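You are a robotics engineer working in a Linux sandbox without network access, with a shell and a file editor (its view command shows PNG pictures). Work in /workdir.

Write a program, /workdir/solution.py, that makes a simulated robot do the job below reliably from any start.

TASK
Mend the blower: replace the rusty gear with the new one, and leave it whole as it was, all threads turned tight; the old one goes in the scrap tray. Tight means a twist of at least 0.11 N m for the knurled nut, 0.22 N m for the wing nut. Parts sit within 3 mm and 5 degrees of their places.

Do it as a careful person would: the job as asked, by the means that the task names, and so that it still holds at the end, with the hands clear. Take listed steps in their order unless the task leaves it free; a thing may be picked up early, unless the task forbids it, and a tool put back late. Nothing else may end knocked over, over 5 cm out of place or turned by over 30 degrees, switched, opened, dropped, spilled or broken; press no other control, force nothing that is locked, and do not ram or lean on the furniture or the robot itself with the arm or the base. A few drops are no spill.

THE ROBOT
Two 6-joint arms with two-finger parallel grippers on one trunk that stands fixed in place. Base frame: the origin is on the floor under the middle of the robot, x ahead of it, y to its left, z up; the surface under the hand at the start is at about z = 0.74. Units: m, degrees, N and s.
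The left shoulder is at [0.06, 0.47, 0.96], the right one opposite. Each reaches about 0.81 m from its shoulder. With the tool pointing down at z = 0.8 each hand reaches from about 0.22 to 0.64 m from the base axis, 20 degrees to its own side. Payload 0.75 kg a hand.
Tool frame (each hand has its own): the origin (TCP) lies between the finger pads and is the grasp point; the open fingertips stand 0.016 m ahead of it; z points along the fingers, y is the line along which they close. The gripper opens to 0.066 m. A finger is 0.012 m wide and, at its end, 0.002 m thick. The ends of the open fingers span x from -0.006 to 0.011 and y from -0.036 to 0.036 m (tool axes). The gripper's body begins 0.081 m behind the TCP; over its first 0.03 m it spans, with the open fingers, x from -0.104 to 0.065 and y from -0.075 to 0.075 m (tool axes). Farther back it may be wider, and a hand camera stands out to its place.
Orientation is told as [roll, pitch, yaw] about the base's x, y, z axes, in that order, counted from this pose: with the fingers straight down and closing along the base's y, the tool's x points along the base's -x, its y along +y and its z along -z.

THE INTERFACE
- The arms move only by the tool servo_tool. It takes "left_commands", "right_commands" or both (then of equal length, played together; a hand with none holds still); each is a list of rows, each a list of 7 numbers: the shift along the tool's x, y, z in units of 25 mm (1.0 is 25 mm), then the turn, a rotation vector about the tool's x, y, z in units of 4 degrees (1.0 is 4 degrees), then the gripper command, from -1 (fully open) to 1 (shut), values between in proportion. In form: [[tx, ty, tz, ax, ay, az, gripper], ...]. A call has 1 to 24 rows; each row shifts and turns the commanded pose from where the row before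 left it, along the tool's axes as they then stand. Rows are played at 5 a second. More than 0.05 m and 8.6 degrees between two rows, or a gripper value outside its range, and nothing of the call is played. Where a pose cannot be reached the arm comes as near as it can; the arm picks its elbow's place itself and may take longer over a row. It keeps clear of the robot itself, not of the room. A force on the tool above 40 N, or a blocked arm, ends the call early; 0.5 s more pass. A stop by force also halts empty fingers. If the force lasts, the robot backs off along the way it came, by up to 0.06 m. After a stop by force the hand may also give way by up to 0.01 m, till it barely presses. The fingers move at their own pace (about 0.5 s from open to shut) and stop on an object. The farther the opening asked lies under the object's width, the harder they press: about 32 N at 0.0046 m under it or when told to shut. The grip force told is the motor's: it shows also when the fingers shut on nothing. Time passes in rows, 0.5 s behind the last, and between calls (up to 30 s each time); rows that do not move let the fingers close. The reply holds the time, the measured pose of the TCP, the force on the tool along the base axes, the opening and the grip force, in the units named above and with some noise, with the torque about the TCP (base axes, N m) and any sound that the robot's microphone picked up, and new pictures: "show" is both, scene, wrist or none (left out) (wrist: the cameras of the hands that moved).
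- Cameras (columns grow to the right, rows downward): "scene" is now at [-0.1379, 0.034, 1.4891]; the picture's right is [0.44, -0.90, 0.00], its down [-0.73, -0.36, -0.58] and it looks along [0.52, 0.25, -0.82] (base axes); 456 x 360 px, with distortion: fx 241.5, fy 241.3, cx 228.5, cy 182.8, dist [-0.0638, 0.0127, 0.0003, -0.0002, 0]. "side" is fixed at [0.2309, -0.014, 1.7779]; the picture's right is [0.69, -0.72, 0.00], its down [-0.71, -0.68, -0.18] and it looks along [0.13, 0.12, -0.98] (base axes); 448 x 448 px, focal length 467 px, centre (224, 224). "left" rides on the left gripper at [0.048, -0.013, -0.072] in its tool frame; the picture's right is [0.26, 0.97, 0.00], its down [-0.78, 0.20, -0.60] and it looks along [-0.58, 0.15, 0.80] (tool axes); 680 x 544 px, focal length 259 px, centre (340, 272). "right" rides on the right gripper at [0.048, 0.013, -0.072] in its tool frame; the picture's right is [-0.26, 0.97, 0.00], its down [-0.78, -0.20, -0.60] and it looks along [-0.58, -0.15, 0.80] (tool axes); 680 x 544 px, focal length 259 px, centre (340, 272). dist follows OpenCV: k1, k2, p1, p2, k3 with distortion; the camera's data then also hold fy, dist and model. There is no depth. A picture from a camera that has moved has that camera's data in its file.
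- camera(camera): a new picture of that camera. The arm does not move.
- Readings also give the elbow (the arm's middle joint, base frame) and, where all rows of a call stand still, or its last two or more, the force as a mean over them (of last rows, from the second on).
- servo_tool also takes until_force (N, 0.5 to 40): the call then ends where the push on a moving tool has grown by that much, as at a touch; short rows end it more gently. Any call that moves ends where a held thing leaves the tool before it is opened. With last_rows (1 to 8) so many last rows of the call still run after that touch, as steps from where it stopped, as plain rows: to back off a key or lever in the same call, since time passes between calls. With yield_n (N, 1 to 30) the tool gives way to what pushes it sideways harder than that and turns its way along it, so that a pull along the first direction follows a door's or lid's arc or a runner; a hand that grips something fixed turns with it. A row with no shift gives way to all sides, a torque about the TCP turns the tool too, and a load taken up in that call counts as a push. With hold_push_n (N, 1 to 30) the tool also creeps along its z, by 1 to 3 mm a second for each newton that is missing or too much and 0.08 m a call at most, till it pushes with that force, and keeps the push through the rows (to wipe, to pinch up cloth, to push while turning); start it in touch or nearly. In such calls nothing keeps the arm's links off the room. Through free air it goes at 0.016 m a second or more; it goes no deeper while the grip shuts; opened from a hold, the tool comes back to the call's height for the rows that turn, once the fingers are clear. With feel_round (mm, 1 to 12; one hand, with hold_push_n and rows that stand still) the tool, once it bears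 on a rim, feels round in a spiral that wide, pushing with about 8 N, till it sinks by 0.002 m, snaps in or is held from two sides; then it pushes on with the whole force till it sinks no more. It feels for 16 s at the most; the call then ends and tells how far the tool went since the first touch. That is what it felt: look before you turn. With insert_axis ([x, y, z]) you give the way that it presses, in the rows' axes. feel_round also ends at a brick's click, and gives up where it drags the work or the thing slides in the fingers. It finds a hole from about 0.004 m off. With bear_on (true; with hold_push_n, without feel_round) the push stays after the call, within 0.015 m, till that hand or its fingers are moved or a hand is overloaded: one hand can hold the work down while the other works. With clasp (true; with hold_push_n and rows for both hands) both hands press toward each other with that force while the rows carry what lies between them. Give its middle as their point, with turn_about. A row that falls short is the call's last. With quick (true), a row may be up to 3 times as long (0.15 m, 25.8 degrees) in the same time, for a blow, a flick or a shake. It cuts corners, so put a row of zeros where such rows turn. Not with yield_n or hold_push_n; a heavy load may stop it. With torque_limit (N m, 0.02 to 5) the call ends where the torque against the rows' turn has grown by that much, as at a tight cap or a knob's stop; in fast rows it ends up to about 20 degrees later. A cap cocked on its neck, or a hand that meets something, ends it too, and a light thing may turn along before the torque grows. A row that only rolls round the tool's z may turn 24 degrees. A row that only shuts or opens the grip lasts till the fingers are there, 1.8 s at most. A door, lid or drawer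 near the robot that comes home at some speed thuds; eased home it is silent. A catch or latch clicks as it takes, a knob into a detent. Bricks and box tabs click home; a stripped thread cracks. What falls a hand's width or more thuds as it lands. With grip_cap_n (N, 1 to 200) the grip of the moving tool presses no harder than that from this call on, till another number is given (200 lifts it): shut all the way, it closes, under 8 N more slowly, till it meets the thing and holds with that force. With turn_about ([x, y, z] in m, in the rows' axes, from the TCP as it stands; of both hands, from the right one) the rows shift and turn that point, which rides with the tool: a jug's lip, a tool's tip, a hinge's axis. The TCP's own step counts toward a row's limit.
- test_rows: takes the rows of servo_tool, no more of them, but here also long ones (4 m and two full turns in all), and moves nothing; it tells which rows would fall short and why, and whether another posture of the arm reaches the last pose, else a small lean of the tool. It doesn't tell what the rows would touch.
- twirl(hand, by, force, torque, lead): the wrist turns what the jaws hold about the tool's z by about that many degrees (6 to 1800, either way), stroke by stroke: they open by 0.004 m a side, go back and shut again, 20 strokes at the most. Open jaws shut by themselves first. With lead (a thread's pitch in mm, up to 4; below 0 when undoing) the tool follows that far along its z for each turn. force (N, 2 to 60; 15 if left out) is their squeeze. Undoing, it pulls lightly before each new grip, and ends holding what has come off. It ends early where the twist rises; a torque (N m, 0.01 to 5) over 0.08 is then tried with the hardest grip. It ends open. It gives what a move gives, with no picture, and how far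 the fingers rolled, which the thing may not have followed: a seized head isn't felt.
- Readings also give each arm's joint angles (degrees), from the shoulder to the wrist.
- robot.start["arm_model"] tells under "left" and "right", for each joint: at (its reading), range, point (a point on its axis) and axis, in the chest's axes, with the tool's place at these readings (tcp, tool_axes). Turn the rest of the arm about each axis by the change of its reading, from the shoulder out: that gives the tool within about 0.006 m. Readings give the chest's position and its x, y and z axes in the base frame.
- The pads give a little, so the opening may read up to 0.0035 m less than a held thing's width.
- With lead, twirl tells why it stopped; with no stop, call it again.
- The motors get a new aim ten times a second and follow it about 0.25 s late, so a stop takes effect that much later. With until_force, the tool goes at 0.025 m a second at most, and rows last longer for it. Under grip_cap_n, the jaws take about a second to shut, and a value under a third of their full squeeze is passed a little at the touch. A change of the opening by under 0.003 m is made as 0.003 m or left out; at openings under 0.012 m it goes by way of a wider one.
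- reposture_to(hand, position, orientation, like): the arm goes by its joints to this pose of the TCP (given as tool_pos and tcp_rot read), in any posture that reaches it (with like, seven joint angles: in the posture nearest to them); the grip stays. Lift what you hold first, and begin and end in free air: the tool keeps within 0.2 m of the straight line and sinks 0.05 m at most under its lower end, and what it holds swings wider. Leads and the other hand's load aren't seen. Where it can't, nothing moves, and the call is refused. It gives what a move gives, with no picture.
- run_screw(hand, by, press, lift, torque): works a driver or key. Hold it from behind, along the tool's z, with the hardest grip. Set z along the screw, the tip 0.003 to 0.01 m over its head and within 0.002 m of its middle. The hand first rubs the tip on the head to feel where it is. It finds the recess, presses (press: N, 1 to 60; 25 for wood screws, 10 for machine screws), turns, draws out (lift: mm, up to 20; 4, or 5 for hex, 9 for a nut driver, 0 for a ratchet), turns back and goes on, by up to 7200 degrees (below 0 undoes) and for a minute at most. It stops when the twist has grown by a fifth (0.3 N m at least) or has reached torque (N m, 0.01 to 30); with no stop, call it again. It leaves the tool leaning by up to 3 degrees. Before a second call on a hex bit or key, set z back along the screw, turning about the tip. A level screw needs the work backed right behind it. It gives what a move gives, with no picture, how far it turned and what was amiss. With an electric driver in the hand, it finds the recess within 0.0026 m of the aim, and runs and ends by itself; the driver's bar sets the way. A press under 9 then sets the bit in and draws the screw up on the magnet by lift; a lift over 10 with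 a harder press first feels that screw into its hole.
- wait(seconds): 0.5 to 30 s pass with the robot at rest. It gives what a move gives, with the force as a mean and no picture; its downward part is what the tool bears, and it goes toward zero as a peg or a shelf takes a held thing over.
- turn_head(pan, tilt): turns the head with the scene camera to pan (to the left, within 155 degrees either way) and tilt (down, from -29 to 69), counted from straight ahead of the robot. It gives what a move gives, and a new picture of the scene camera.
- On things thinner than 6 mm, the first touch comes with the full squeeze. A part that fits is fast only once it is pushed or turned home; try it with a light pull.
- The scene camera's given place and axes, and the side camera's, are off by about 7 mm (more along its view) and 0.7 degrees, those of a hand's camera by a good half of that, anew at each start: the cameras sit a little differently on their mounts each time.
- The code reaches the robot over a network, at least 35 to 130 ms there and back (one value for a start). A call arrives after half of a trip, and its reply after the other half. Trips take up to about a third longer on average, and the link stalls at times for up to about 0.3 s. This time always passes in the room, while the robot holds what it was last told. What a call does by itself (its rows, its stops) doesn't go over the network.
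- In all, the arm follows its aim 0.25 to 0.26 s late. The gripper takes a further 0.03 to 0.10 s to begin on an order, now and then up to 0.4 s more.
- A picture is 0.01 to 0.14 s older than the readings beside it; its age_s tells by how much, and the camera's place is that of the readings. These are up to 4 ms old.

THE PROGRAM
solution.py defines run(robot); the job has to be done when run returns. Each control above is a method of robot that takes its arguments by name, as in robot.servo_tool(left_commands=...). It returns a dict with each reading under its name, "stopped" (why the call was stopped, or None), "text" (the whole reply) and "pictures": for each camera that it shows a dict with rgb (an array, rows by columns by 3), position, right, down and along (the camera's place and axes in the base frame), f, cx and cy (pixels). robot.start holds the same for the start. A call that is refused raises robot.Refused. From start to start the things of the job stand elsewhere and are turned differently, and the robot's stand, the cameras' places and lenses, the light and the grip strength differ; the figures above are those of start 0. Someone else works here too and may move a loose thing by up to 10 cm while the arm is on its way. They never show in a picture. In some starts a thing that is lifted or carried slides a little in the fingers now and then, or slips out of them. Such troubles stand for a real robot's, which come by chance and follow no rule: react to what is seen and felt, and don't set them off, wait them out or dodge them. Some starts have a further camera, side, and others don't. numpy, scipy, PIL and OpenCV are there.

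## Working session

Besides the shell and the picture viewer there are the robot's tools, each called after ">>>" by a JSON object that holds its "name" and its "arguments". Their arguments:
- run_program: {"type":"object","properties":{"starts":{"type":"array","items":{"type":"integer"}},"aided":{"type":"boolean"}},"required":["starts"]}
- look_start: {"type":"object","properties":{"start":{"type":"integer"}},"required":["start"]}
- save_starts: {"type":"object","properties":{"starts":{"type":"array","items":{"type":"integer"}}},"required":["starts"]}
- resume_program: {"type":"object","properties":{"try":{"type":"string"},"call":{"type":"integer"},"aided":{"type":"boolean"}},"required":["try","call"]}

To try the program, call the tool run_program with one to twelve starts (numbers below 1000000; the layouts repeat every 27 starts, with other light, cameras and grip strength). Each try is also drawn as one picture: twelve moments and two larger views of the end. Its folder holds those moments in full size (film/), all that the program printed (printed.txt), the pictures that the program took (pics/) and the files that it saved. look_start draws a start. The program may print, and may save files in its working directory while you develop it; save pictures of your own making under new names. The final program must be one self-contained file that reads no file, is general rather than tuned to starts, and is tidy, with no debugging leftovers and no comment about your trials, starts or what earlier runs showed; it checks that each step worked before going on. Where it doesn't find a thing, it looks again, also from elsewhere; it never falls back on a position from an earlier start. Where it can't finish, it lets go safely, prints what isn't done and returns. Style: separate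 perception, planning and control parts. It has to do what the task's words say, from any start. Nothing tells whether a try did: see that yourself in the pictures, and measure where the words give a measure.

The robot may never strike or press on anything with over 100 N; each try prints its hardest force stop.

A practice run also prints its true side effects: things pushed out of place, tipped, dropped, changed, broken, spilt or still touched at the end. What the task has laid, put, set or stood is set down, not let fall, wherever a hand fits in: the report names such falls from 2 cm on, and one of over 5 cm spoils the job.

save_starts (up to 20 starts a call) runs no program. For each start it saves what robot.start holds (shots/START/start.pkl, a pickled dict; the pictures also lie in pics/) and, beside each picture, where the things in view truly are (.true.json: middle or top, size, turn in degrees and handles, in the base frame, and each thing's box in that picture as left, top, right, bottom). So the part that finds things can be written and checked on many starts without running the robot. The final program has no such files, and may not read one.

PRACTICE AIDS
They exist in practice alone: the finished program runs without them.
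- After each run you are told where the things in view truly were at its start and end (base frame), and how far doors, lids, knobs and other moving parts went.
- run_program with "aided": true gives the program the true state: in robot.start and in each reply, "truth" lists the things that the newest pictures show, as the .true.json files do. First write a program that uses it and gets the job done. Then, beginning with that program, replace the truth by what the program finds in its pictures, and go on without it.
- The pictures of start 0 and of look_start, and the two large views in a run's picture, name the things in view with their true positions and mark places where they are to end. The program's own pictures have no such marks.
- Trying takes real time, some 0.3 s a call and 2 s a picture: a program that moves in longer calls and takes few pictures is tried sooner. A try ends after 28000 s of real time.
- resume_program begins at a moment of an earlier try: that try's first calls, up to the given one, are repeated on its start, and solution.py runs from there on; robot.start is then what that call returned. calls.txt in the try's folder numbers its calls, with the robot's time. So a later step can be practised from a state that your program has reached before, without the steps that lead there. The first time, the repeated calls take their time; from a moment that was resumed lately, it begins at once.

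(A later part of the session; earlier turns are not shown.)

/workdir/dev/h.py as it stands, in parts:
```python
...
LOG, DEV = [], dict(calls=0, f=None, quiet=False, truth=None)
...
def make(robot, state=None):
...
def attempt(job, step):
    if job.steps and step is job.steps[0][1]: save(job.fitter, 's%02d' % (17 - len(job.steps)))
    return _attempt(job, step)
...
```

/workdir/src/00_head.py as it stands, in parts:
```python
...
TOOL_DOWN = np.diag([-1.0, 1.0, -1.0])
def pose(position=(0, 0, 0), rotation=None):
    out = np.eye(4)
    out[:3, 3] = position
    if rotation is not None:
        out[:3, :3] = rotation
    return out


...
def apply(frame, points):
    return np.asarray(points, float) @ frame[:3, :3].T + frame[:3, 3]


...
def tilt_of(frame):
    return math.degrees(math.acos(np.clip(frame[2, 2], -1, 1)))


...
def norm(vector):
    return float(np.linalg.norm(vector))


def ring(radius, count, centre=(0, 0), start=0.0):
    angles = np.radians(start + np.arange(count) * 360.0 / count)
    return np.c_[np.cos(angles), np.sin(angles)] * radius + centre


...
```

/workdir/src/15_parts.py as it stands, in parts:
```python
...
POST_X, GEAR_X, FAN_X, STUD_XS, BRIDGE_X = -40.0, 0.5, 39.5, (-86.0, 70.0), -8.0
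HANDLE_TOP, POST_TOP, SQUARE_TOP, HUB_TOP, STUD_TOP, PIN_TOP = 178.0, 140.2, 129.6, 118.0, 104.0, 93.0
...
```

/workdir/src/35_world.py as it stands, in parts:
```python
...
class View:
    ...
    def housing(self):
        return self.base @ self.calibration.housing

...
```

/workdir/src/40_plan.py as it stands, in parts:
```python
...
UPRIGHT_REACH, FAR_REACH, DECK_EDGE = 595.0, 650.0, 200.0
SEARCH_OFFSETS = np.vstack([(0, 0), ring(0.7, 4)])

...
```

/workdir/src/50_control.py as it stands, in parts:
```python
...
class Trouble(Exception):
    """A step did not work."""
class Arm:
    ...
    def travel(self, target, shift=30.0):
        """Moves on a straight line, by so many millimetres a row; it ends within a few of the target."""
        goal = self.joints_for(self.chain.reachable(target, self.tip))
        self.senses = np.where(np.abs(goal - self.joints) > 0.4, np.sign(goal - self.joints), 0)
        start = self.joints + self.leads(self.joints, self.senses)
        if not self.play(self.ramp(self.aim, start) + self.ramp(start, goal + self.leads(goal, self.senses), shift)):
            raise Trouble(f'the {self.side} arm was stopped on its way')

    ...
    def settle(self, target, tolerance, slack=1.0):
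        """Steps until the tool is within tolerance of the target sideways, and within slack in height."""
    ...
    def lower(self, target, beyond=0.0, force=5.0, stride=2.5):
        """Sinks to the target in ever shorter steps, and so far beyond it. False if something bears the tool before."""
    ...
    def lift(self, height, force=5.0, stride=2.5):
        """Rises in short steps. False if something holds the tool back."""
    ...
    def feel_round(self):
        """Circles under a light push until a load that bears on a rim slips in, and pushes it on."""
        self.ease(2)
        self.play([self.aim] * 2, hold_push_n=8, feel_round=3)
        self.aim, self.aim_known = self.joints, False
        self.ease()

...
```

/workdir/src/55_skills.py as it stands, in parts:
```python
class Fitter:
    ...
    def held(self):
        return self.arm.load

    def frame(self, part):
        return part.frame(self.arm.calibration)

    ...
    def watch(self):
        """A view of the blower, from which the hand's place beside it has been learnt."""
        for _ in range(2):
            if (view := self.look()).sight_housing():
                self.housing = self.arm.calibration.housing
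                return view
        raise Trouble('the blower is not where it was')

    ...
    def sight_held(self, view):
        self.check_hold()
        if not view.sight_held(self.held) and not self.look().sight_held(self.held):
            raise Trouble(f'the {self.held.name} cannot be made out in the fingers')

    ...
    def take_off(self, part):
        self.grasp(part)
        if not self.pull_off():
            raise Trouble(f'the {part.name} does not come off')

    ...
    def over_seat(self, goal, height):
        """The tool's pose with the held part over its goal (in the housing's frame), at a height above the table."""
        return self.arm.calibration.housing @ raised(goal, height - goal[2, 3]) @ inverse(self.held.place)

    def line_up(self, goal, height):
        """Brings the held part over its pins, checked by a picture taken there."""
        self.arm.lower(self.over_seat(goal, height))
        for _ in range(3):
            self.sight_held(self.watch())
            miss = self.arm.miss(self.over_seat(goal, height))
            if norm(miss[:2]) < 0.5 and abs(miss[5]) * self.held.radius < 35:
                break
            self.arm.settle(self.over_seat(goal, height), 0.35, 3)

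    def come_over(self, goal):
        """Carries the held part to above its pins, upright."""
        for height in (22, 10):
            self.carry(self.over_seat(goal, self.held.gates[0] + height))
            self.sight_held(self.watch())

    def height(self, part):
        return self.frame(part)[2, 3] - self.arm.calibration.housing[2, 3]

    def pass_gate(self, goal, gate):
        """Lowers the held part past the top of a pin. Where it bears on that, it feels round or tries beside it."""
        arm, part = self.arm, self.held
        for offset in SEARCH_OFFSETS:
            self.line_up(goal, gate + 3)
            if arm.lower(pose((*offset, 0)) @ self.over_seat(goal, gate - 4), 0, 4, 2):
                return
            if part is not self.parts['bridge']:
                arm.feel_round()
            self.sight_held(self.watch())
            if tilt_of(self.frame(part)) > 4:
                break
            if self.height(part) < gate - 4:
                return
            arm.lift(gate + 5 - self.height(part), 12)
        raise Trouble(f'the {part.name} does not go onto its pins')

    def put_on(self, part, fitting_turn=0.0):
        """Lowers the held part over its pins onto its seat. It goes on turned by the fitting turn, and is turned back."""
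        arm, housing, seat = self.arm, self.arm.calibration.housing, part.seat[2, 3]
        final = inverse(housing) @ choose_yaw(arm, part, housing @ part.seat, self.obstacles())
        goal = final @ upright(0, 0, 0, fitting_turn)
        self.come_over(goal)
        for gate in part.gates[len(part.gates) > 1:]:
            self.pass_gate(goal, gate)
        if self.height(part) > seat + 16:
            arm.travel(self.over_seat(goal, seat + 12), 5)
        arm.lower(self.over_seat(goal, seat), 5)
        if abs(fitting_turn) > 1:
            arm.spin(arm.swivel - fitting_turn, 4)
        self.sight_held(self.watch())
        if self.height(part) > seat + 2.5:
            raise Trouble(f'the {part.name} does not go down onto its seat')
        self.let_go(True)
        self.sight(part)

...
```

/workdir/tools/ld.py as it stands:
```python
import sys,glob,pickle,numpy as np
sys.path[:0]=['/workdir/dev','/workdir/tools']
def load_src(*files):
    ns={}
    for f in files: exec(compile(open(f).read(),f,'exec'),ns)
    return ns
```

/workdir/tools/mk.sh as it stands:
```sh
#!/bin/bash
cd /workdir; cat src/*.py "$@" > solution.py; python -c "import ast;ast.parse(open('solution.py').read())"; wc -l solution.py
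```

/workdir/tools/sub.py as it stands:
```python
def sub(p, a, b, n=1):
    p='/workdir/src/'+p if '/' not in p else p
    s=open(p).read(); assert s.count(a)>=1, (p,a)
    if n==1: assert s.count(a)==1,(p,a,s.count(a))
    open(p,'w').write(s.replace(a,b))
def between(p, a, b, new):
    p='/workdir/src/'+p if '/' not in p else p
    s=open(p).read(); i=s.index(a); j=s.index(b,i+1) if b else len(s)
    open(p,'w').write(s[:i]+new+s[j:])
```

```bash
cd /workdir; sed -n '/Done: put on the knurled/,$p' runs/048_start0/printed.txt | cut -c1-190; echo; sed -n '/Done: put on the knurled/,$p' runs/048_start7/printed.txt | cut -c1-190
```

```text
Done: put on the knurled nut.
SAVED s15 call 1372 t 1635.5
 calibrate [call 1376 t 1642]
   #201 housing doubt 0.1 sup 0.90 len 582 [ 1.5  9.6 -3.5] [ 0.6 -2.1  2.3] cpu 3.6
   #202 housing doubt 0.1 sup 0.86 len 341 [-0.5 -1.6 -0.6] [-0.2 -0.2 -0. ] cpu 0.0
   #203 housing doubt 0.1 sup 0.88 len 180 [0.5 0.5 0.3] [ 0.1 -0.2 -0. ] cpu 0.0
   #204 housing doubt 0.1 sup 0.92 len 708 [-0.7 -0.7 -0.2] [-0.2 -0.2  0. ] cpu 0.1
 find scrap tray [call 1386 t 1660]
   #205 scrap tray sup 0.89 len 467 col 0.60 d [10.7 15.7 -2.2] [ 0.1 -0.1  4.7] at [ 192.3 -240.1   -2. ] yaw 162.1 tilt 0.2
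 find rusty gear [call 1390 t 1664]
   #206 rusty gear sup 0.74 len 257 col 0.42 d [-11.9  -1.7  -1. ] [-0.1 -0.   1.8] at [  77.4 -170.5   -1.6] yaw -52.5 tilt 0.1
 grasp rusty gear [call 1395 t 1673]
   #207 rusty gear sup 0.83 len 365 col 0.40 d [-0.9  1.8  2.4] [ 0.  -0.1  0.1] at [  78.2 -168.7    0.8] yaw -52.4 tilt 0.1
    lower True n=5 miss [ 0.5 -0.1 -0.2  0.2] tool [  77.9 -169.1   41.5] sw 4 lean 5.7 op 29.9 push 1.1 Tz 0.01
   #208 rusty gear sup 0.84 len 342 col 0.41 d [-0.4 -0.3  0.2] [0.1 0.  0.1] at [  77.8 -168.5    1. ] yaw -52.3 tilt 0.1
    lower True n=2 miss [-0.5 -1.6 -0.5  0.2] tool [  76.6 -167.3   38. ] sw 4 lean 6.2 op 29.9 push 0.4 Tz 0.01
    settle True n=5 miss [-0.2 -0.4 -1.   0.2] tool [  77.5 -168.2   38.5] sw 4 lean 5.8 op 29.9 push -4.2 Tz 0.00
    grip 15.1 sq 32.3
   #209 rusty gear (held) sup 0.79 len 278 col 0.43 d [-0.   0.  -0.4] [0.1 0.6 0.2] at [  79.9 -170.     6.5] yaw -52.2 tilt 0.2
 park right [call 1416 t 1697]
   #210 rusty gear (held) sup 0.80 len 282 col 0.50 d [-0.1 -0.   0.1] [-0.   0.2  0. ] at [  83.8 -171.2  191.8] yaw -52.6 tilt 8.6
   #212 rusty gear (held) sup 0.79 len 284 col 0.39 d [ 0.   0.  -0.1] [ 0.1 -0.2  0. ] at [ 379.4 -223.8   19. ] yaw -85.2 tilt 0.4
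    lower False n=5 miss [-0.6 -0.3 -0.4  0.1] tool [ 378.2 -222.5   37. ] sw -0 lean 5.3 op 15.1 push 8.0 Tz -0.04
   #213 rusty gear sup 0.82 len 375 col 0.38 d [ 0.   0.4 -0. ] [ 0.1 -0.  -0.1] at [ 379.1 -223.2    0.6] yaw -85.3 tilt 0.1
 find rusty gear [call 1432 t 1716]
   #214 rusty gear sup 0.78 len 201 col 0.41 d [-0.5  0.   0.1] [ 0. -0. -0.] at [ 379.1 -222.7    0.7] yaw -85.3 tilt 0.0
 grasp rusty gear [call 1435 t 1719]
   #215 rusty gear sup 0.83 len 350 col 0.38 d [ 0.4 -0.   0. ] [ 0. -0. -0.] at [ 379.1 -223.1    0.8] yaw -85.3 tilt 0.1
    lower True n=6 miss [0.3 0.2 1.3 0.2] tool [ 379.1 -223.4   40. ] sw 0 lean 0.3 op 29.9 push 1.1 Tz -0.03
   #216 rusty gear sup 0.89 len 385 col 0.38 d [-0.1 -0.3  0.1] [ 0.1 -0.  -0. ] at [ 378.7 -223.     0.9] yaw -85.4 tilt 0.1
    lower True n=1 miss [ 0.6  1.  -0.5  0.2] tool [ 379.3 -224.    37.8] sw 0 lean 0.4 op 29.9 push 1.4 Tz -0.03
    settle True n=6 miss [ 0.5 -0.1 -0.3  0.1] tool [ 378.4 -223.4   37.7] sw 0 lean 0.3 op 29.9 push -8.7 Tz -0.02
    grip 15.1 sq 32.1
   #217 rusty gear (held) sup 0.83 len 310 col 0.40 d [-0.3  0.1  0. ] [ 0.2 -0.   0.4] at [ 379.7 -226.8   10. ] yaw -85.0 tilt 1.0
 find scrap tray [call 1455 t 1736]
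    grip 15.1 sq 32.1
   #218 scrap tray sup 0.89 len 642 col 0.64 d [-0.1 -0.4  0.2] [-0.2 -0.  -0.1] at [ 192.5 -239.7   -1.9] yaw 162.0 tilt 0.2
   #219 rusty gear (held) sup 0.80 len 296 col 0.73 d [ 0.  0. -0.] [ 0.1 -0.1 -0.1] at [ 197.1 -244.    16.4] yaw -63.4 tilt 1.2
    lower False n=5 miss [-1.6 -1.1 -2.8  0.1] tool [ 192.4 -238.4   42.2] sw 0 lean 0.4 op 15.1 push 6.8 Tz -0.05
   #220 rusty gear sup 0.70 len 301 col 0.72 d [-0.6  0.3 -1.4] [-0.   0.   0.3] at [ 192.4 -237.2    3.6] yaw -62.8 tilt 0.0
   #221 scrap tray sup 0.94 len 763 col 0.59 d [ 0.6 -0.1 -1. ] [-0.1 -0.1 -0. ] at [ 192.  -239.5   -2.9] yaw 161.9 tilt 0.1
   #222 rusty gear sup 0.56 len 97 col 0.70 d [-0.6  0.1 -2.2] [-0.   0.  -0.1] at [ 192.2 -236.6    1.4] yaw -62.9 tilt 0.0
Done: put the rusty gear in the scrap tray.
SAVED s16 call 1474 t 1756.5
Done: clear the hands.

Done: put on the knurled nut.
SAVED s15 call 1376 t 1705.7
 find scrap tray [call 1380 t 1714]
   #204 scrap tray sup 0.69 len 421 col 0.73 d [ 7.9  8.5 -0.9] [-0.   0.  -6.1] at [292.8  59.7  -0.9] yaw -163.4 tilt 0.0
 find rusty gear [call 1384 t 1719]
   #205 rusty gear sup 0.66 len 182 col 0.44 d [ 0.5 -4.3  2.4] [0.  0.  0.2] at [ 120.6 -136.6    3.6] yaw -30.8 tilt 0.0
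 grasp rusty gear [call 1389 t 1727]
   #206 rusty gear sup 0.71 len 328 col 0.43 d [-0.3  0.1 -1.3] [ 0.  -0.   0.1] at [ 120.4 -136.4    2.3] yaw -30.7 tilt 0.0
    lower True n=5 miss [-0.3  0.1 -0.7 -0.2] tool [ 120.4 -136.1   43.5] sw 11 lean 0.4 op 29.7 push 0.8 Tz -0.03
   #207 rusty gear sup 0.84 len 387 col 0.42 d [-0.6 -0.3 -1.4] [ 0.  -0.2  0.1] at [ 119.7 -136.4    0.9] yaw -30.6 tilt 0.2
    lower True n=2 miss [ 0.4  2.3  0.8 -0.2] tool [ 122.  -136.6   36.6] sw 11 lean 0.8 op 29.7 push 1.4 Tz -0.03
    settle True n=3 miss [0.5 0.4 0.7 0.2] tool [ 120.1 -136.9   36.7] sw 11 lean 0.5 op 29.7 push -0.8 Tz 0.05
    grip 15.0 sq 28.0
   #208 rusty gear (held) sup 0.81 len 301 col 0.44 d [-1.1 -0.3 -0.1] [ 0.2 -0.3 -0.2] at [ 121.4 -136.5    9.4] yaw -30.8 tilt 0.9
 find scrap tray [call 1406 t 1742]
    grip 15.0 sq 27.7
   #209 scrap tray sup 0.60 len 286 col 0.75 d [ 0.3 -0.5  0.2] [-0.  -0.  -0.2] at [292.4  60.1  -0.7] yaw -163.7 tilt 0.0
   #210 rusty gear (held) sup 0.77 len 287 col 0.72 d [-0.  -0.   0.1] [-0.   0.   0.1] at [295.4  54.4  19.3] yaw -73.4 tilt 1.0
    lower False n=7 miss [-2.  -0.2 -1.2  0.3] tool [292.5  61.1  40.5] sw -1 lean 0.9 op 15.0 push 7.8 Tz -0.05
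   #211 rusty gear sup 0.70 len 324 col 0.69 d [ 0.2  0.2 -0.3] [0.  0.  0.1] at [292.3  61.9   4.4] yaw -73.9 tilt 0.0
   #212 scrap tray sup 0.56 len 322 col 0.72 d [-0.   0.6 -0.4] [-0.  0.  0.] at [292.6  59.5  -1.1] yaw -163.7 tilt 0.0
   #213 rusty gear sup 0.51 len 96 col 0.69 d [-0.   0.  -0.1] [-0.   0.  -0.2] at [292.4  62.    4.3] yaw -74.1 tilt 0.0
Done: put the rusty gear in the scrap tray.
SAVED s16 call 1427 t 1765.2
Done: clear the hands.
```

```bash
cd /workdir; PYTHONPATH=tools python - <<'EOF'
from sub import *
sub('40_plan.py', "SEARCH_OFFSETS = np.vstack([(0, 0), ring(0.7, 4)])", "SEARCH_OFFSETS = np.vstack([(0, 0), ring(0.6, 4), ring(1.0, 4, start=45)])")
between('55_skills.py', "    def line_up(self", "    def come_over(self", '''    def straighten(self, goal, height):
        """Leans the tool so that a part that has swung in the fingers stands upright again."""
        if tilt_of(TOOL_DOWN @ self.held.place[:3, :3]) > 18:
            raise Trouble(f'the {self.held.name} has swung round in the fingers')
        if tilt_of(self.frame(self.held)) > 2.5:
            self.arm.travel(self.over_seat(goal, height), 5)

    def line_up(self, goal, height):
        """Brings the held part over its pins, checked by a picture taken there."""
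        self.straighten(goal, max(self.height(self.held), height + 3))
        self.arm.lower(self.over_seat(goal, height))
        for _ in range(3):
            self.sight_held(self.watch())
            miss = self.arm.miss(self.over_seat(goal, height))
            if norm(miss[:2]) < 0.5 and abs(miss[5]) * self.held.radius < 35:
                break
            self.arm.settle(self.over_seat(goal, height), 0.35, 4)

''')
between('55_skills.py', "    def pass_gate(self", "    def put_on(self", '''    def pass_gate(self, goal, gate):
        """Lowers the held part past the top of a pin. Where it bears on that, it is lifted and tried again beside
        it; a part that is held on its axis feels round first."""
        arm, part = self.arm, self.held
        for offset in SEARCH_OFFSETS:
            aside = pose((*offset, 0)) @ goal
            self.line_up(aside, gate + 3.5)
            passed = arm.lower(self.over_seat(aside, gate - 5), 0, 4, 2)
            if not passed and part.period < 360:
                arm.feel_round()
            self.sight_held(self.watch())
            if self.height(part) < gate - 3.5:
                return self.straighten(goal, self.height(part))
            arm.lift(gate + 5 - self.height(part), 16)
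        raise Trouble(f'the {part.name} does not go onto its pins')

''')
between('55_skills.py', "    def height(self", "    def pass_gate(self", '''    def height(self, part):
        """How high a part's foot is above the table; for the bridge, where the post goes through it."""
        foot = (POST_X - BRIDGE_X, 0, 0) if part is self.parts['bridge'] else (0, 0, 0)
        return apply(self.frame(part), foot)[2] - self.arm.calibration.housing[2, 3]

''')
sub('57_nuts.py', "        for offset in SEARCH_OFFSETS:\n", "        for offset in SEARCH_OFFSETS[:5]:\n")
EOF
grep -n "SAVED s1[03]" runs/048_start0/printed.txt
cat > dev/w3.py <<'EOF'
@guarded
def run(robot):
    f = make(robot, '/workdir/runs/048_start10/s10.state'); A = f.arm; job = DEV['job']
    for key in ('bridge', 'crank'):
        part = f.parts[key]
        for i in range(3):
            print('=====', key, i)
            job.attempt(partial(job.build, part))
            if i < 2: f.take_off(part)
EOF
tools/mk.sh dev/h.py dev/w3.py
```

```text
336:SAVED s10 call 698 t 819.4
550:SAVED s13 call 1124 t 1326.0
2041 solution.py
```

```bash
cd /workdir; PYTHONPATH=tools python - <<'EOF'
from sub import *
between('55_skills.py', "    def height(self", "    def pass_gate(self", '''    def height(self, part, x=0.0):
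        """How high above the table a part's foot is, at a place along it."""
        return apply(self.frame(part), (x, 0, 0))[2] - self.arm.calibration.housing[2, 3]

    def past(self, gate):
        """Whether the held part has gone well over the pins that end at this height."""
        pins = [POST_X] if gate > STUD_TOP else STUD_XS
        holes = np.subtract(pins, BRIDGE_X) if self.held is self.parts['bridge'] else [0]
        return max(self.height(self.held, x) for x in holes) < gate - 2.5

''')
sub('55_skills.py', "            if self.height(part) < gate - 3.5:\n", "            if self.past(gate):\n")
EOF
tools/mk.sh dev/h.py dev/w3.py
```

```text
2046 solution.py
```

>>> {"name": "resume_program", "arguments": {"try": "048_start10", "call": 677, "aided": true}}

```text
start 10: the program ran to its end; ended at 929 s after 126 calls; force stops 0; side effects: fb bridge is still touched; picture: runs/052_start10/film.png
truly, at the start (base frame, m): blower housing middle [0.373, 0.236, 0.81], turned -120.0 degrees; new gear middle [0.301, 0.505, 0.757], turned 144.0 degrees; crank wheel middle [0.403, 0.288, 0.836], turned -120.0 degrees; gear bridge middle [0.387, 0.26, 0.83], turned -120.0 degrees; crank middle [0.37, 0.306, 0.886], turned 150.0 degrees; knurled nut middle [0.403, 0.288, 0.879], turned -120.0 degrees; wing nut middle [0.426, 0.328, 0.846], turned -120.0 degrees; wing nut middle [0.348, 0.192, 0.846], turned -120.0 degrees; rusty gear middle [0.383, 0.252, 0.808], turned -120.0 degrees; tray top [0.344, -0.089, 0.744], turned -72.0 degrees
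truly, at the end (base frame, m): blower housing middle [0.391, 0.241, 0.81], turned -114.0 degrees; new gear middle [0.399, 0.259, 0.808], turned 116.0 degrees; crank wheel middle [0.415, 0.296, 0.836], turned -114.0 degrees; gear bridge middle [0.015, 0.024, 0.837], turned 173.0 degrees; crank middle [0.477, 0.481, 0.769], turned 116.0 degrees; knurled nut middle [0.395, 0.444, 0.748], turned 61.0 degrees; wing nut middle [0.385, 0.525, 0.752], turned -81.0 degrees; wing nut middle [0.25, 0.092, 0.752], turned -126.0 degrees; rusty gear middle [0.311, 0.054, 0.757], turned -150.0 degrees; tray top [0.344, -0.089, 0.744], turned -72.0 degrees; blower leaflet middle [0.689, 0.133, 0.873], turned -99.0 degrees
lt 179.4
   #24 gear bridge (held) REJECTED sup 0.04 len 27 col 0.32 d [-22.7  -6.5   1.8] [-1.6 29.8  0.2] at [ 387.1 -226.5  162.3] yaw -49.5 tilt 150.0
   [793]  ['left hand out of reach, approached as far as the arm can: row 24 (row 24: joint 5 at its end (1 is at the shoulder); short by 0.019 m and 6.0 degrees)']
Trouble: the left arm was stopped on its way.
SAVED t02 call 793 t 918.9
 recover [call 793 t 919]
 park [call 793 t 919]
   #25 gear bridge (held) REJECTED sup 0.09 len 64 col 0.02 d [-0.   0.4  0. ] [-0.  -0.3 -0.5] at [-28.  -85.5 205.4] yaw -59.3 tilt 64.3
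   #25 gear bridge (held) REJECTED sup 0.10 len 147 col 0.01 d [-4.2  7.9  3.2] [  1.8 -35.4   0.3] at [-26.9 -77.1 209.1] yaw -79.9 tilt 85.7
Trouble: row 2 steps farther than a row can; nothing moved.
SAVED t03 call 796 t 919.7
 recover [call 796 t 920]
 park [call 796 t 920]
   #26 gear bridge (held) REJECTED sup 0.06 len 42 col 0.02 d [-0.  0.  0.] [ 0.  -0.2  0. ] at [-28.1 -85.7 205.1] yaw -58.7 tilt 64.4
   #26 gear bridge (held) REJECTED sup 0.07 len 93 col 0.04 d [7.2 7.7 3. ] [  2.3 -39.7   0.1] at [-31.  -85.2 215.6] yaw -83.1 tilt 88.5
Trouble: row 2 steps farther than a row can; nothing moved.
SAVED t04 call 798 t 919.7
 recover [call 798 t 920]
 park [call 798 t 920]
   #27 gear bridge (held) REJECTED sup 0.06 len 45 col 0.02 d [-0.  0.  0.] [-0.  -0.1 -0.2] at [-28.1 -85.7 205.1] yaw -58.9 tilt 64.3
   #27 gear bridge (held) REJECTED sup 0.07 len 104 col 0.01 d [1.5 7.7 4. ] [  2.2 -40.3   0. ] at [-29.6 -80.7 212.2] yaw -83.7 tilt 88.9
Trouble: row 2 steps farther than a row can; nothing moved.
 grasp gear bridge [call 800 t 920]
   #28 gear bridge (held) REJECTED sup 0.03 len 23 col 0.06 d [ 0.  -0.6 -0.1] [ 0.   0.  -0.2] at [-43.6 -85.6 230.9] yaw -0.5 tilt 179.6
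Traceback (most recent call last):
  File "solution.py", line 2021, in run
    try: body(robot)
         ~~~~^^^^^^^
  File "solution.py", line 2046, in run
    if i < 2: f.take_off(part)
              ~~~~~~~~~~^^^^^^
  File "solution.py", line 1527, in take_off
    self.grasp(part)
    ~~~~~~~~~~^^^^^^
  File "solution.py", line 1952, in new
    t = time.process_time(); r = old(self, *a, **k)
                                 ~~~^^^^^^^^^^^^^^^
  File "solution.py", line 1471, in grasp
    self.sight(part)
    ~~~~~~~~~~^^^^^^
  File "solution.py", line 1460, in sight
    raise Trouble(f'the {part.name} is not where it was')
<run_path>.Trouble: the gear bridge is not where it was
SAVED fail call 803 t 929.2
```

```bash
cd /workdir; grep -v "housing doubt" runs/052_start10/printed.txt | grep -E "=====|pass_gate|lower False|Trouble|REJ|lift|\[[0-9]+\]|put_on|Error" | cut -c1-170
```

```text
===== bridge 0
 put_on gear bridge 0.0 [call 697 t 831]
 pass_gate 129.6 [call 702 t 839]
 pass_gate 118.0 [call 711 t 845]
    lower False n=2 miss [-0.8  0.3 -4.9 -0. ] tool [ -8.6   0.5 134.9] sw -85 lean 0.7 op 37.4 push 6.9 Tz 0.04
    lift True tool [-10.1   0.3 140.3] sw -85 lean 0.8 op 37.4 push -12.2 Tz -0.04
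 pass_gate 104.0 [call 739 t 865]
 pass_gate 93.0 [call 749 t 871]
    lower False n=3 miss [-0.8  0.3  0.9 -0.1] tool [-10.    0.8 102.4] sw -93 lean 5.7 op 37.4 push 7.7 Tz 0.00
    lift True tool [ -8.2  -0.8 108.1] sw -85 lean 0.3 op 37.4 push -17.2 Tz -0.01
    lift True tool [ -8.4  -2.5 169.9] sw -85 lean 1.2 op 37.4 push -13.9 Tz -0.03
===== bridge 1
   #23 gear bridge (held) REJECTED sup 0.05 len 39 col 0.25 d [10.6  4.6 -0.8] [-0.   0.1 12.9] at [ 378.7 -196.6  108.9] yaw 69.3 tilt 179.8
Trouble: the gear bridge is not where it was.
   #24 gear bridge (held) REJECTED sup 0.03 len 22 col 0.28 d [0.1 0.2 0.2] [ 0.   0.2 -0.1] at [ 378.6 -208.6  175.1] yaw 54.7 tilt 179.4
   #24 gear bridge (held) REJECTED sup 0.04 len 27 col 0.32 d [-22.7  -6.5   1.8] [-1.6 29.8  0.2] at [ 387.1 -226.5  162.3] yaw -49.5 tilt 150.0
   [793]  ['left hand out of reach, approached as far as the arm can: row 24 (row 24: joint 5 at its end (1 is at the shoulder); short by 0.019 m and 6.0 degrees)']
Trouble: the left arm was stopped on its way.
   #25 gear bridge (held) REJECTED sup 0.09 len 64 col 0.02 d [-0.   0.4  0. ] [-0.  -0.3 -0.5] at [-28.  -85.5 205.4] yaw -59.3 tilt 64.3
   #25 gear bridge (held) REJECTED sup 0.10 len 147 col 0.01 d [-4.2  7.9  3.2] [  1.8 -35.4   0.3] at [-26.9 -77.1 209.1] yaw -79.9 tilt 85.7
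Trouble: row 2 steps farther than a row can; nothing moved.
   #26 gear bridge (held) REJECTED sup 0.06 len 42 col 0.02 d [-0.  0.  0.] [ 0.  -0.2  0. ] at [-28.1 -85.7 205.1] yaw -58.7 tilt 64.4
   #26 gear bridge (held) REJECTED sup 0.07 len 93 col 0.04 d [7.2 7.7 3. ] [  2.3 -39.7   0.1] at [-31.  -85.2 215.6] yaw -83.1 tilt 88.5
Trouble: row 2 steps farther than a row can; nothing moved.
   #27 gear bridge (held) REJECTED sup 0.06 len 45 col 0.02 d [-0.  0.  0.] [-0.  -0.1 -0.2] at [-28.1 -85.7 205.1] yaw -58.9 tilt 64.3
   #27 gear bridge (held) REJECTED sup 0.07 len 104 col 0.01 d [1.5 7.7 4. ] [  2.2 -40.3   0. ] at [-29.6 -80.7 212.2] yaw -83.7 tilt 88.9
Trouble: row 2 steps farther than a row can; nothing moved.
   #28 gear bridge (held) REJECTED sup 0.03 len 23 col 0.06 d [ 0.  -0.6 -0.1] [ 0.   0.  -0.2] at [-43.6 -85.6 230.9] yaw -0.5 tilt 179.6
    raise Trouble(f'the {part.name} is not where it was')
<run_path>.Trouble: the gear bridge is not where it was
```

```bash
cd /workdir; sed -i 's/if i < 2: f.take_off(part)/if i < 2: f.take_off(part); f.park()/' dev/w3.py; tools/mk.sh dev/h.py dev/w3.py
```

```text
2046 solution.py
```

>>> {"name": "resume_program", "arguments": {"try": "048_start10", "call": 677, "aided": true}}

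```text
start 10: the program ran to its end; ended at 1627 s after 966 calls; force stops 0; side effects: none; picture: runs/053_start10/film.png
truly, at the start (base frame, m): blower housing middle [0.373, 0.236, 0.81], turned -120.0 degrees; new gear middle [0.301, 0.505, 0.757], turned 144.0 degrees; crank wheel middle [0.403, 0.288, 0.836], turned -120.0 degrees; gear bridge middle [0.387, 0.26, 0.83], turned -120.0 degrees; crank middle [0.37, 0.306, 0.886], turned 150.0 degrees; knurled nut middle [0.403, 0.288, 0.879], turned -120.0 degrees; wing nut middle [0.426, 0.328, 0.846], turned -120.0 degrees; wing nut middle [0.348, 0.192, 0.846], turned -120.0 degrees; rusty gear middle [0.383, 0.252, 0.808], turned -120.0 degrees; tray top [0.344, -0.089, 0.744], turned -72.0 degrees
truly, at the end (base frame, m): blower housing middle [0.373, 0.236, 0.81], turned -120.0 degrees; new gear middle [0.383, 0.253, 0.808], turned 110.0 degrees; crank wheel middle [0.403, 0.288, 0.836], turned -118.0 degrees; gear bridge middle [0.387, 0.26, 0.83], turned -120.0 degrees; crank middle [0.504, 0.536, 0.769], turned 127.0 degrees; knurled nut middle [0.395, 0.444, 0.748], turned 61.0 degrees; wing nut middle [0.385, 0.525, 0.752], turned -81.0 degrees; wing nut middle [0.25, 0.092, 0.752], turned -126.0 degrees; rusty gear middle [0.311, 0.054, 0.757], turned -150.0 degrees; tray top [0.344, -0.089, 0.744], turned -72.0 degrees; blower leaflet middle [0.689, 0.133, 0.873], turned -99.0 degrees
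t 0.1 sup 0.95 len 854 [-0.   0.2 -0.1] [ 0.  -0.  -0.1] cpu 0.0
   #172 crank (held) sup 0.81 len 604 col 0.74 d [ 0. -0.  0.] [-0.1  0.  -0. ] at [-42.2  -0.1 127.1] yaw -88.7 tilt 0.9
    lower False n=1 miss [-1.5 -1.2 -9.  -0. ] tool [-41.3   0.7 146. ] sw 1 lean 0.5 op 31.6 push 13.4 Tz 0.01
   #173 housing doubt 0.1 sup 0.96 len 862 [ 0.  -0.2 -0.2] [-0. -0. -0.] cpu 0.0
   #173 crank (held) sup 0.81 len 606 col 0.74 d [-0. -0. -0.] [ 0.  0. -0.] at [-41.3   1.  127. ] yaw -90.2 tilt 1.2
Trouble: the crank does not go down onto its seat.
SAVED t04 call 1608 t 1590.6
 recover [call 1608 t 1591]
    lift True tool [-39.8   0.1 150.6] sw 0 lean 0.4 op 31.6 push -11.3 Tz 0.00
    lift True tool [-41.2   0.6 172. ] sw -0 lean 0.7 op 31.6 push -11.7 Tz -0.02
 park [call 1615 t 1598]
   #174 crank (held) sup 0.82 len 621 col 0.72 d [0. 0. 0.] [-0.3 -0.1  0. ] at [-42.5   0.8 164.3] yaw -90.4 tilt 0.4
   #176 crank (held) sup 0.82 len 637 col 0.76 d [0.  0.  0.1] [ 0.1  0.2 -0. ] at [-224.    39.5   18.6] yaw -96.1 tilt 0.4
    lower False n=7 miss [-1.8 -0.1  1.  -0.2] tool [-222.6   40.9   17.6] sw -28 lean 1.1 op 31.6 push 6.7 Tz 0.01
   #177 crank sup 0.81 len 846 col 0.85 d [1.  0.1 1.2] [-0.  -0.1  0.1] at [-222.9   39.8    0.4] yaw -95.8 tilt 0.1
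 find crank [call 1634 t 1618]
   #178 crank sup 0.82 len 667 col 0.83 d [ 0.1  0.4 -0.9] [ 0.1 -0.3 -0.1] at [-222.5   39.6   -0.4] yaw -95.8 tilt 0.3
 grasp crank [call 1637 t 1620]
   #179 crank REJECTED sup 0.00 len 0 col 0.02 d [-0. -0.  0.] [ 0.  -0.  -0.1] at [-222.5   39.6   -0.4] yaw -95.9 tilt 0.0
Trouble: the crank is not where it was.
 grasp crank [call 1640 t 1624]
   #180 crank REJECTED sup 0.00 len 0 col 0.02 d [-0.  0. -0.] [ 0. -0. -0.] at [-222.4   39.6   -0.4] yaw -95.9 tilt 0.0
Traceback (most recent call last):
  File "solution.py", line 2021, in run
    try: body(robot)
         ~~~~^^^^^^^
  File "solution.py", line 2046, in run
    if i < 2: f.take_off(part); f.park()
              ~~~~~~~~~~^^^^^^
  File "solution.py", line 1527, in take_off
    self.grasp(part)
    ~~~~~~~~~~^^^^^^
  File "solution.py", line 1952, in new
    t = time.process_time(); r = old(self, *a, **k)
                                 ~~~^^^^^^^^^^^^^^^
  File "solution.py", line 1471, in grasp
    self.sight(part)
    ~~~~~~~~~~^^^^^^
  File "solution.py", line 1460, in sight
    raise Trouble(f'the {part.name} is not where it was')
<run_path>.Trouble: the crank is not where it was
SAVED fail call 1643 t 1626.6
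```

```bash
cd /workdir; grep -v "housing doubt" runs/053_start10/printed.txt | grep -E "=====|pass_gate|lower False|Trouble|REJ|lift|\[[0-9]+\]|put_on|Error" | cut -c1-170
```

```text
===== bridge 0
 put_on gear bridge 0.0 [call 701 t 834]
 pass_gate 129.6 [call 706 t 842]
 pass_gate 118.0 [call 715 t 848]
    lower False n=3 miss [-1.   0.2 -4.5 -0.1] tool [ -8.5   0.6 134.3] sw -85 lean 0.9 op 37.4 push 7.1 Tz 0.12
    lift True tool [ -8.3   0.1 138.6] sw -85 lean 1.0 op 37.4 push -12.8 Tz -0.01
 pass_gate 104.0 [call 753 t 875]
 pass_gate 93.0 [call 777 t 892]
    lower False n=2 miss [-1.   0.3 -0.  -0.1] tool [ -8.2   0.8 102.8] sw -85 lean 0.6 op 37.4 push 11.4 Tz -0.01
    lift True tool [ -8.5  -0.6 108.1] sw -85 lean 0.9 op 37.4 push -14.4 Tz 0.01
    lift True tool [ -8.4  -3.5 168.5] sw -85 lean 0.1 op 37.4 push -14.0 Tz 0.01
    lower False n=5 miss [ 1.   0.  -0.3  0.3] tool [-322.9 -205.3   16.8] sw -58 lean 1.2 op 37.8 push 14.1 Tz -0.11
===== bridge 1
 put_on gear bridge 0.0 [call 850 t 960]
 pass_gate 129.6 [call 855 t 968]
 pass_gate 118.0 [call 864 t 974]
 pass_gate 104.0 [call 870 t 978]
 pass_gate 93.0 [call 902 t 1001]
    lower False n=3 miss [-0.6 -0.1 -0.1 -0.4] tool [ -8.4   0.2 102.8] sw -84 lean 0.8 op 37.4 push 13.3 Tz 0.00
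    lift True tool [ -8.2  -0.9 108.3] sw -85 lean 0.4 op 37.4 push -15.7 Tz -0.05
    lift True tool [ -9.3  -4.6 169.3] sw -85 lean 0.3 op 37.4 push -14.7 Tz -0.05
    lower False n=6 miss [ 0.6 -0.5  0.6  0.1] tool [-323.8 -205.4   16.4] sw -58 lean 0.6 op 37.8 push 16.4 Tz 0.13
===== bridge 2
 put_on gear bridge 0.0 [call 969 t 1065]
 pass_gate 129.6 [call 974 t 1074]
 pass_gate 118.0 [call 991 t 1086]
    lower False n=2 miss [-0.4 -1.2 -4.9 -0.4] tool [ -9.1  -0.1 135. ] sw -84 lean 1.0 op 37.4 push 6.4 Tz 0.00
    lift True tool [ -9.9   0.2 140.3] sw -84 lean 0.8 op 37.4 push -11.5 Tz -0.02
 pass_gate 104.0 [call 1016 t 1103]
 pass_gate 93.0 [call 1040 t 1120]
    lower False n=2 miss [-1.1 -0.2  0.3 -0.1] tool [ -8.7   1.  102.7] sw -85 lean 0.9 op 37.4 push 10.5 Tz 0.05
===== crank 0
    lower False n=3 miss [ 0.4 -0.4 -0.9  0.5] tool [-223.4    1.9   16.5] sw -59 lean 0.4 op 42.1 push 11.2 Tz -0.13
 put_on crank -8.500353052961295 [call 1094 t 1172]
 pass_gate 129.6 [call 1098 t 1175]
    lower False n=4 miss [-0.1  0.2 -2.5 -0.1] tool [-39.7   0.3 146.1] sw -8 lean 0.9 op 31.6 push 4.4 Tz 0.00
    lift True tool [-38.7  -0.  153.4] sw -8 lean 0.9 op 31.6 push -10.6 Tz -0.02
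    lower False n=3 miss [-0.4 -0.5 -2.6 -0.1] tool [-39.9   0.2 146.1] sw -8 lean 1.0 op 31.6 push 7.3 Tz 0.01
    lift True tool [-40.8   0.6 153.5] sw -8 lean 1.0 op 31.6 push -11.2 Tz -0.01
    lower False n=3 miss [-0.4  0.5 -2.6 -0.2] tool [-39.7   1.1 146.2] sw -8 lean 1.2 op 31.6 push 5.5 Tz 0.04
    lift True tool [-40.4   0.6 153.4] sw -8 lean 1.1 op 31.6 push -11.5 Tz 0.01
    lower False n=4 miss [-0.8 -0.  -2.4 -0.3] tool [-40.8   0.7 145.9] sw -8 lean 1.0 op 31.6 push 9.2 Tz 0.06
    lower False n=1 miss [-1.2 -0.2 -8.8 -0.4] tool [-40.6   0.8 145.8] sw -8 lean 1.0 op 31.6 push 16.5 Tz 0.00
Trouble: the crank does not go down onto its seat.
    lift True tool [-40.7  -0.5 150.6] sw -1 lean 0.9 op 31.6 push -10.2 Tz 0.01
    lift True tool [-41.1  -2.9 173.9] sw -1 lean 1.1 op 31.6 push -12.0 Tz 0.01
    lower False n=7 miss [-0.6 -0.5  1.3  0. ] tool [-222.4   40.    17. ] sw -28 lean 1.2 op 31.6 push 7.1 Tz 0.00
 put_on crank 0.6569152249185848 [call 1235 t 1290]
 pass_gate 129.6 [call 1239 t 1294]
    lower False n=3 miss [-0.8 -0.6 -3.   0. ] tool [-40.5  -0.4 146.4] sw 1 lean 0.3 op 31.6 push 8.2 Tz 0.00
    lift True tool [-41.   -1.9 151.9] sw 1 lean 0.2 op 31.6 push -10.9 Tz 0.04
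    lower False n=5 miss [-1.3 -0.5 -2.2 -0. ] tool [-40.1  -0.2 145.7] sw 1 lean 0.4 op 31.6 push 7.6 Tz 0.06
    lower False n=1 miss [-1.3  0.1 -7.9  0.1] tool [-40.1   0.1 144.7] sw 1 lean 0.6 op 31.6 push 11.3 Tz 0.02
Trouble: the crank does not go down onto its seat.
    lift True tool [-40.7  -2.2 148.5] sw 1 lean 0.5 op 31.6 push -9.8 Tz 0.02
    lift True tool [-41.2  -3.6 173.1] sw 1 lean 0.2 op 31.6 push -11.3 Tz 0.01
    lower False n=6 miss [ 0.3  0.2  0.2 -0. ] tool [-230.2   34.7   17.4] sw -26 lean 4.7 op 31.6 push 6.8 Tz -0.02
 put_on crank -2.061686774811882 [call 1313 t 1362]
 pass_gate 129.6 [call 1317 t 1365]
    lower False n=4 miss [-0.2  0.2 -2.3  0. ] tool [-39.5  -0.6 146.3] sw -1 lean 0.2 op 31.6 push 6.8 Tz 0.04
    lower False n=1 miss [-1.8  1.2 -8.8 -0.1] tool [-39.5   1.2 146.1] sw -1 lean 0.3 op 31.6 push 10.6 Tz 0.06
Trouble: the crank does not go down onto its seat.
    lift True tool [-40.7  -0.7 151. ] sw 0 lean 0.5 op 31.6 push -9.6 Tz 0.01
    lift True tool [-41.4  -1.5 173.3] sw 0 lean 0.4 op 31.6 push -10.5 Tz -0.01
    lower False n=7 miss [-1.   0.6  2.   0.1] tool [-212.1   22.2   16.9] sw -58 lean 0.8 op 31.6 push 8.5 Tz -0.02
 put_on crank 1.188542932869744 [call 1388 t 1431]
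 pass_gate 129.6 [call 1392 t 1434]
    lower False n=5 miss [-1.7 -0.4 -2.3 -0.1] tool [-40.7   1.2 145.9] sw 2 lean 0.4 op 31.6 push 11.0 Tz 0.00
    lift True tool [-40.2  -0.  152.4] sw 2 lean 0.2 op 31.6 push -9.4 Tz 0.02
    lower False n=3 miss [-1.2 -0.2 -2.7 -0.3] tool [-39.7   0.8 146.2] sw 2 lean 0.1 op 31.6 push 4.9 Tz -0.01
    lift True tool [-41.1   0.1 152.8] sw 2 lean 0.3 op 31.6 push -10.0 Tz 0.03
    lower False n=4 miss [-1.6 -0.4 -2.6 -0.3] tool [-40.7   1.6 146.2] sw 2 lean 0.5 op 31.6 push 8.4 Tz 0.01
    lift True tool [-42.2   1.5 153. ] sw 2 lean 0.8 op 31.6 push -11.0 Tz 0.03
    lower False n=4 miss [-2.1  0.9 -2.6 -0.1] tool [-40.5   2.1 146.1] sw 1 lean 0.3 op 31.6 push 7.7 Tz -0.01
    lift True tool [-40.2   2.2 153.2] sw 1 lean 0.6 op 31.6 push -11.0 Tz -0.02
    lower False n=4 miss [-1.9 -0.7 -2.5 -0.1] tool [-41.1   0.7 146.1] sw 2 lean 0.2 op 31.6 push 6.2 Tz 0.02
    lift True tool [-41.6   0.2 152.6] sw 2 lean 0.0 op 31.6 push -10.4 Tz 0.02
    lower False n=4 miss [-0.9  0.2 -2.5 -0.4] tool [-39.1   1.5 146.1] sw 2 lean 0.2 op 31.6 push 9.9 Tz 0.05
    lift True tool [-40.6   1.6 153.7] sw 2 lean 0.3 op 31.6 push -11.0 Tz -0.02
    lower False n=4 miss [-1.3  0.8 -2.4  0.1] tool [-40.3   2.1 146. ] sw 1 lean 0.1 op 31.6 push 5.8 Tz -0.04
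    lift True tool [-40.5   1.  153.3] sw 2 lean 0.2 op 31.6 push -9.8 Tz -0.01
    lower False n=4 miss [-1.5 -0.9 -2.4 -0.1] tool [-41.9   0.2 146. ] sw 1 lean 0.6 op 31.6 push 6.6 Tz 0.00
    lower False n=1 miss [-1.5 -1.2 -9.  -0. ] tool [-41.3   0.7 146. ] sw 1 lean 0.5 op 31.6 push 13.4 Tz 0.01
Trouble: the crank does not go down onto its seat.
    lift True tool [-39.8   0.1 150.6] sw 0 lean 0.4 op 31.6 push -11.3 Tz 0.00
    lift True tool [-41.2   0.6 172. ] sw -0 lean 0.7 op 31.6 push -11.7 Tz -0.02
    lower False n=7 miss [-1.8 -0.1  1.  -0.2] tool [-222.6   40.9   17.6] sw -28 lean 1.1 op 31.6 push 6.7 Tz 0.01
   #179 crank REJECTED sup 0.00 len 0 col 0.02 d [-0. -0.  0.] [ 0.  -0.  -0.1] at [-222.5   39.6   -0.4] yaw -95.9 tilt 0.0
Trouble: the crank is not where it was.
   #180 crank REJECTED sup 0.00 len 0 col 0.02 d [-0.  0. -0.] [ 0. -0. -0.] at [-222.4   39.6   -0.4] yaw -95.9 tilt 0.0
    raise Trouble(f'the {part.name} is not where it was')
<run_path>.Trouble: the crank is not where it was
```

```bash
cd /workdir; grep -nE "#(16[0-9]|17[0-3]) crank|crank wheel" runs/053_start10/printed.txt | cut -c1-170; python tools/v.py 053 172:crank 173:crank 170:crank 171:crank sc=620 cols=2 raw m=25
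```

```text
250:   #82 crank wheel sup 0.59 len 60 col 0.68 d [0. 0. 0.] [-0.2  0.3 -8.9] at [-40.2  -0.2  61.4] yaw -8.5 tilt 0.5
323:   #107 crank wheel sup 0.73 len 118 col 0.69 d [-0.   0.   0.1] [-0.2 -0.   9.2] at [-40.2  -0.2  61.5] yaw 0.7 tilt 0.6
370:   #124 crank wheel sup 0.59 len 88 col 0.66 d [-0.  0.  0.] [-0.1 -0.  -2.7] at [-40.2  -0.2  61.6] yaw -2.1 tilt 0.7
413:   #140 crank wheel sup 0.73 len 109 col 0.68 d [-0.  0.  0.] [ 0.2 -0.   3.3] at [-40.2  -0.2  61.6] yaw 1.2 tilt 0.5
477:   #160 crank (held) sup 0.76 len 563 col 0.72 d [0.  0.1 0. ] [ 0.1  0.  -0. ] at [-41.2  -0.6 132.9] yaw -88.4 tilt 0.9
481:   #161 crank (held) sup 0.79 len 595 col 0.74 d [ 0.  -0.   0.1] [-0.1 -0.1  0. ] at [-41.5   0.6 127.2] yaw -88.6 tilt 0.9
485:   #162 crank (held) sup 0.81 len 606 col 0.73 d [-0.1  0.  -0.1] [ 0.2  0.  -0. ] at [-42.2   0.4 133.4] yaw -88.4 tilt 1.2
488:   #163 crank (held) sup 0.79 len 578 col 0.74 d [0.  0.  0.1] [0. 0. 0.] at [-39.5   1.9 134.3] yaw -88.9 tilt 1.5
491:   #164 crank (held) sup 0.83 len 619 col 0.74 d [-0.  0. -0.] [-0. -0. -0.] at [-39.3   1.1 132.7] yaw -88.5 tilt 1.1
494:   #165 crank (held) sup 0.81 len 606 col 0.73 d [ 0. -0.  0.] [0. 0. 0.] at [-39.5   1.4 127.1] yaw -88.4 tilt 1.2
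498:   #166 crank (held) sup 0.81 len 608 col 0.73 d [ 0. -0. -0.] [-0.1  0.  -0. ] at [-41.6   2.8 133.7] yaw -89.4 tilt 1.6
501:   #167 crank (held) sup 0.80 len 594 col 0.75 d [-0.   0.  -0.1] [ 0.1 -0.  -0. ] at [-41.1   0.6 133. ] yaw -88.7 tilt 1.0
504:   #168 crank (held) sup 0.76 len 548 col 0.87 d [ 0. -0.  0.] [0.1 0.  0. ] at [-40.7   2.2 127.1] yaw -88.9 tilt 1.2
508:   #169 crank (held) sup 0.79 len 591 col 0.73 d [-0.1 -0.  -0.1] [-0.1  0.  -0. ] at [-41.3   1.9 132.8] yaw -88.8 tilt 1.4
511:   #170 crank (held) sup 0.80 len 602 col 0.73 d [0. 0. 0.] [ 0.  0. -0.] at [-41.6  -0.1 132.6] yaw -88.7 tilt 0.9
514:   #171 crank (held) sup 0.76 len 562 col 0.74 d [-0. -0. -0.] [0.1 0.  0. ] at [-40.5  -0.7 132.5] yaw -88.7 tilt 0.7
517:   #172 crank (held) sup 0.81 len 604 col 0.74 d [ 0. -0.  0.] [-0.1  0.  -0. ] at [-42.2  -0.1 127.1] yaw -88.7 tilt 0.9
520:   #173 crank (held) sup 0.81 len 606 col 0.74 d [-0. -0. -0.] [ 0.  0. -0.] at [-41.3   1.  127. ] yaw -90.2 tilt 1.2
```

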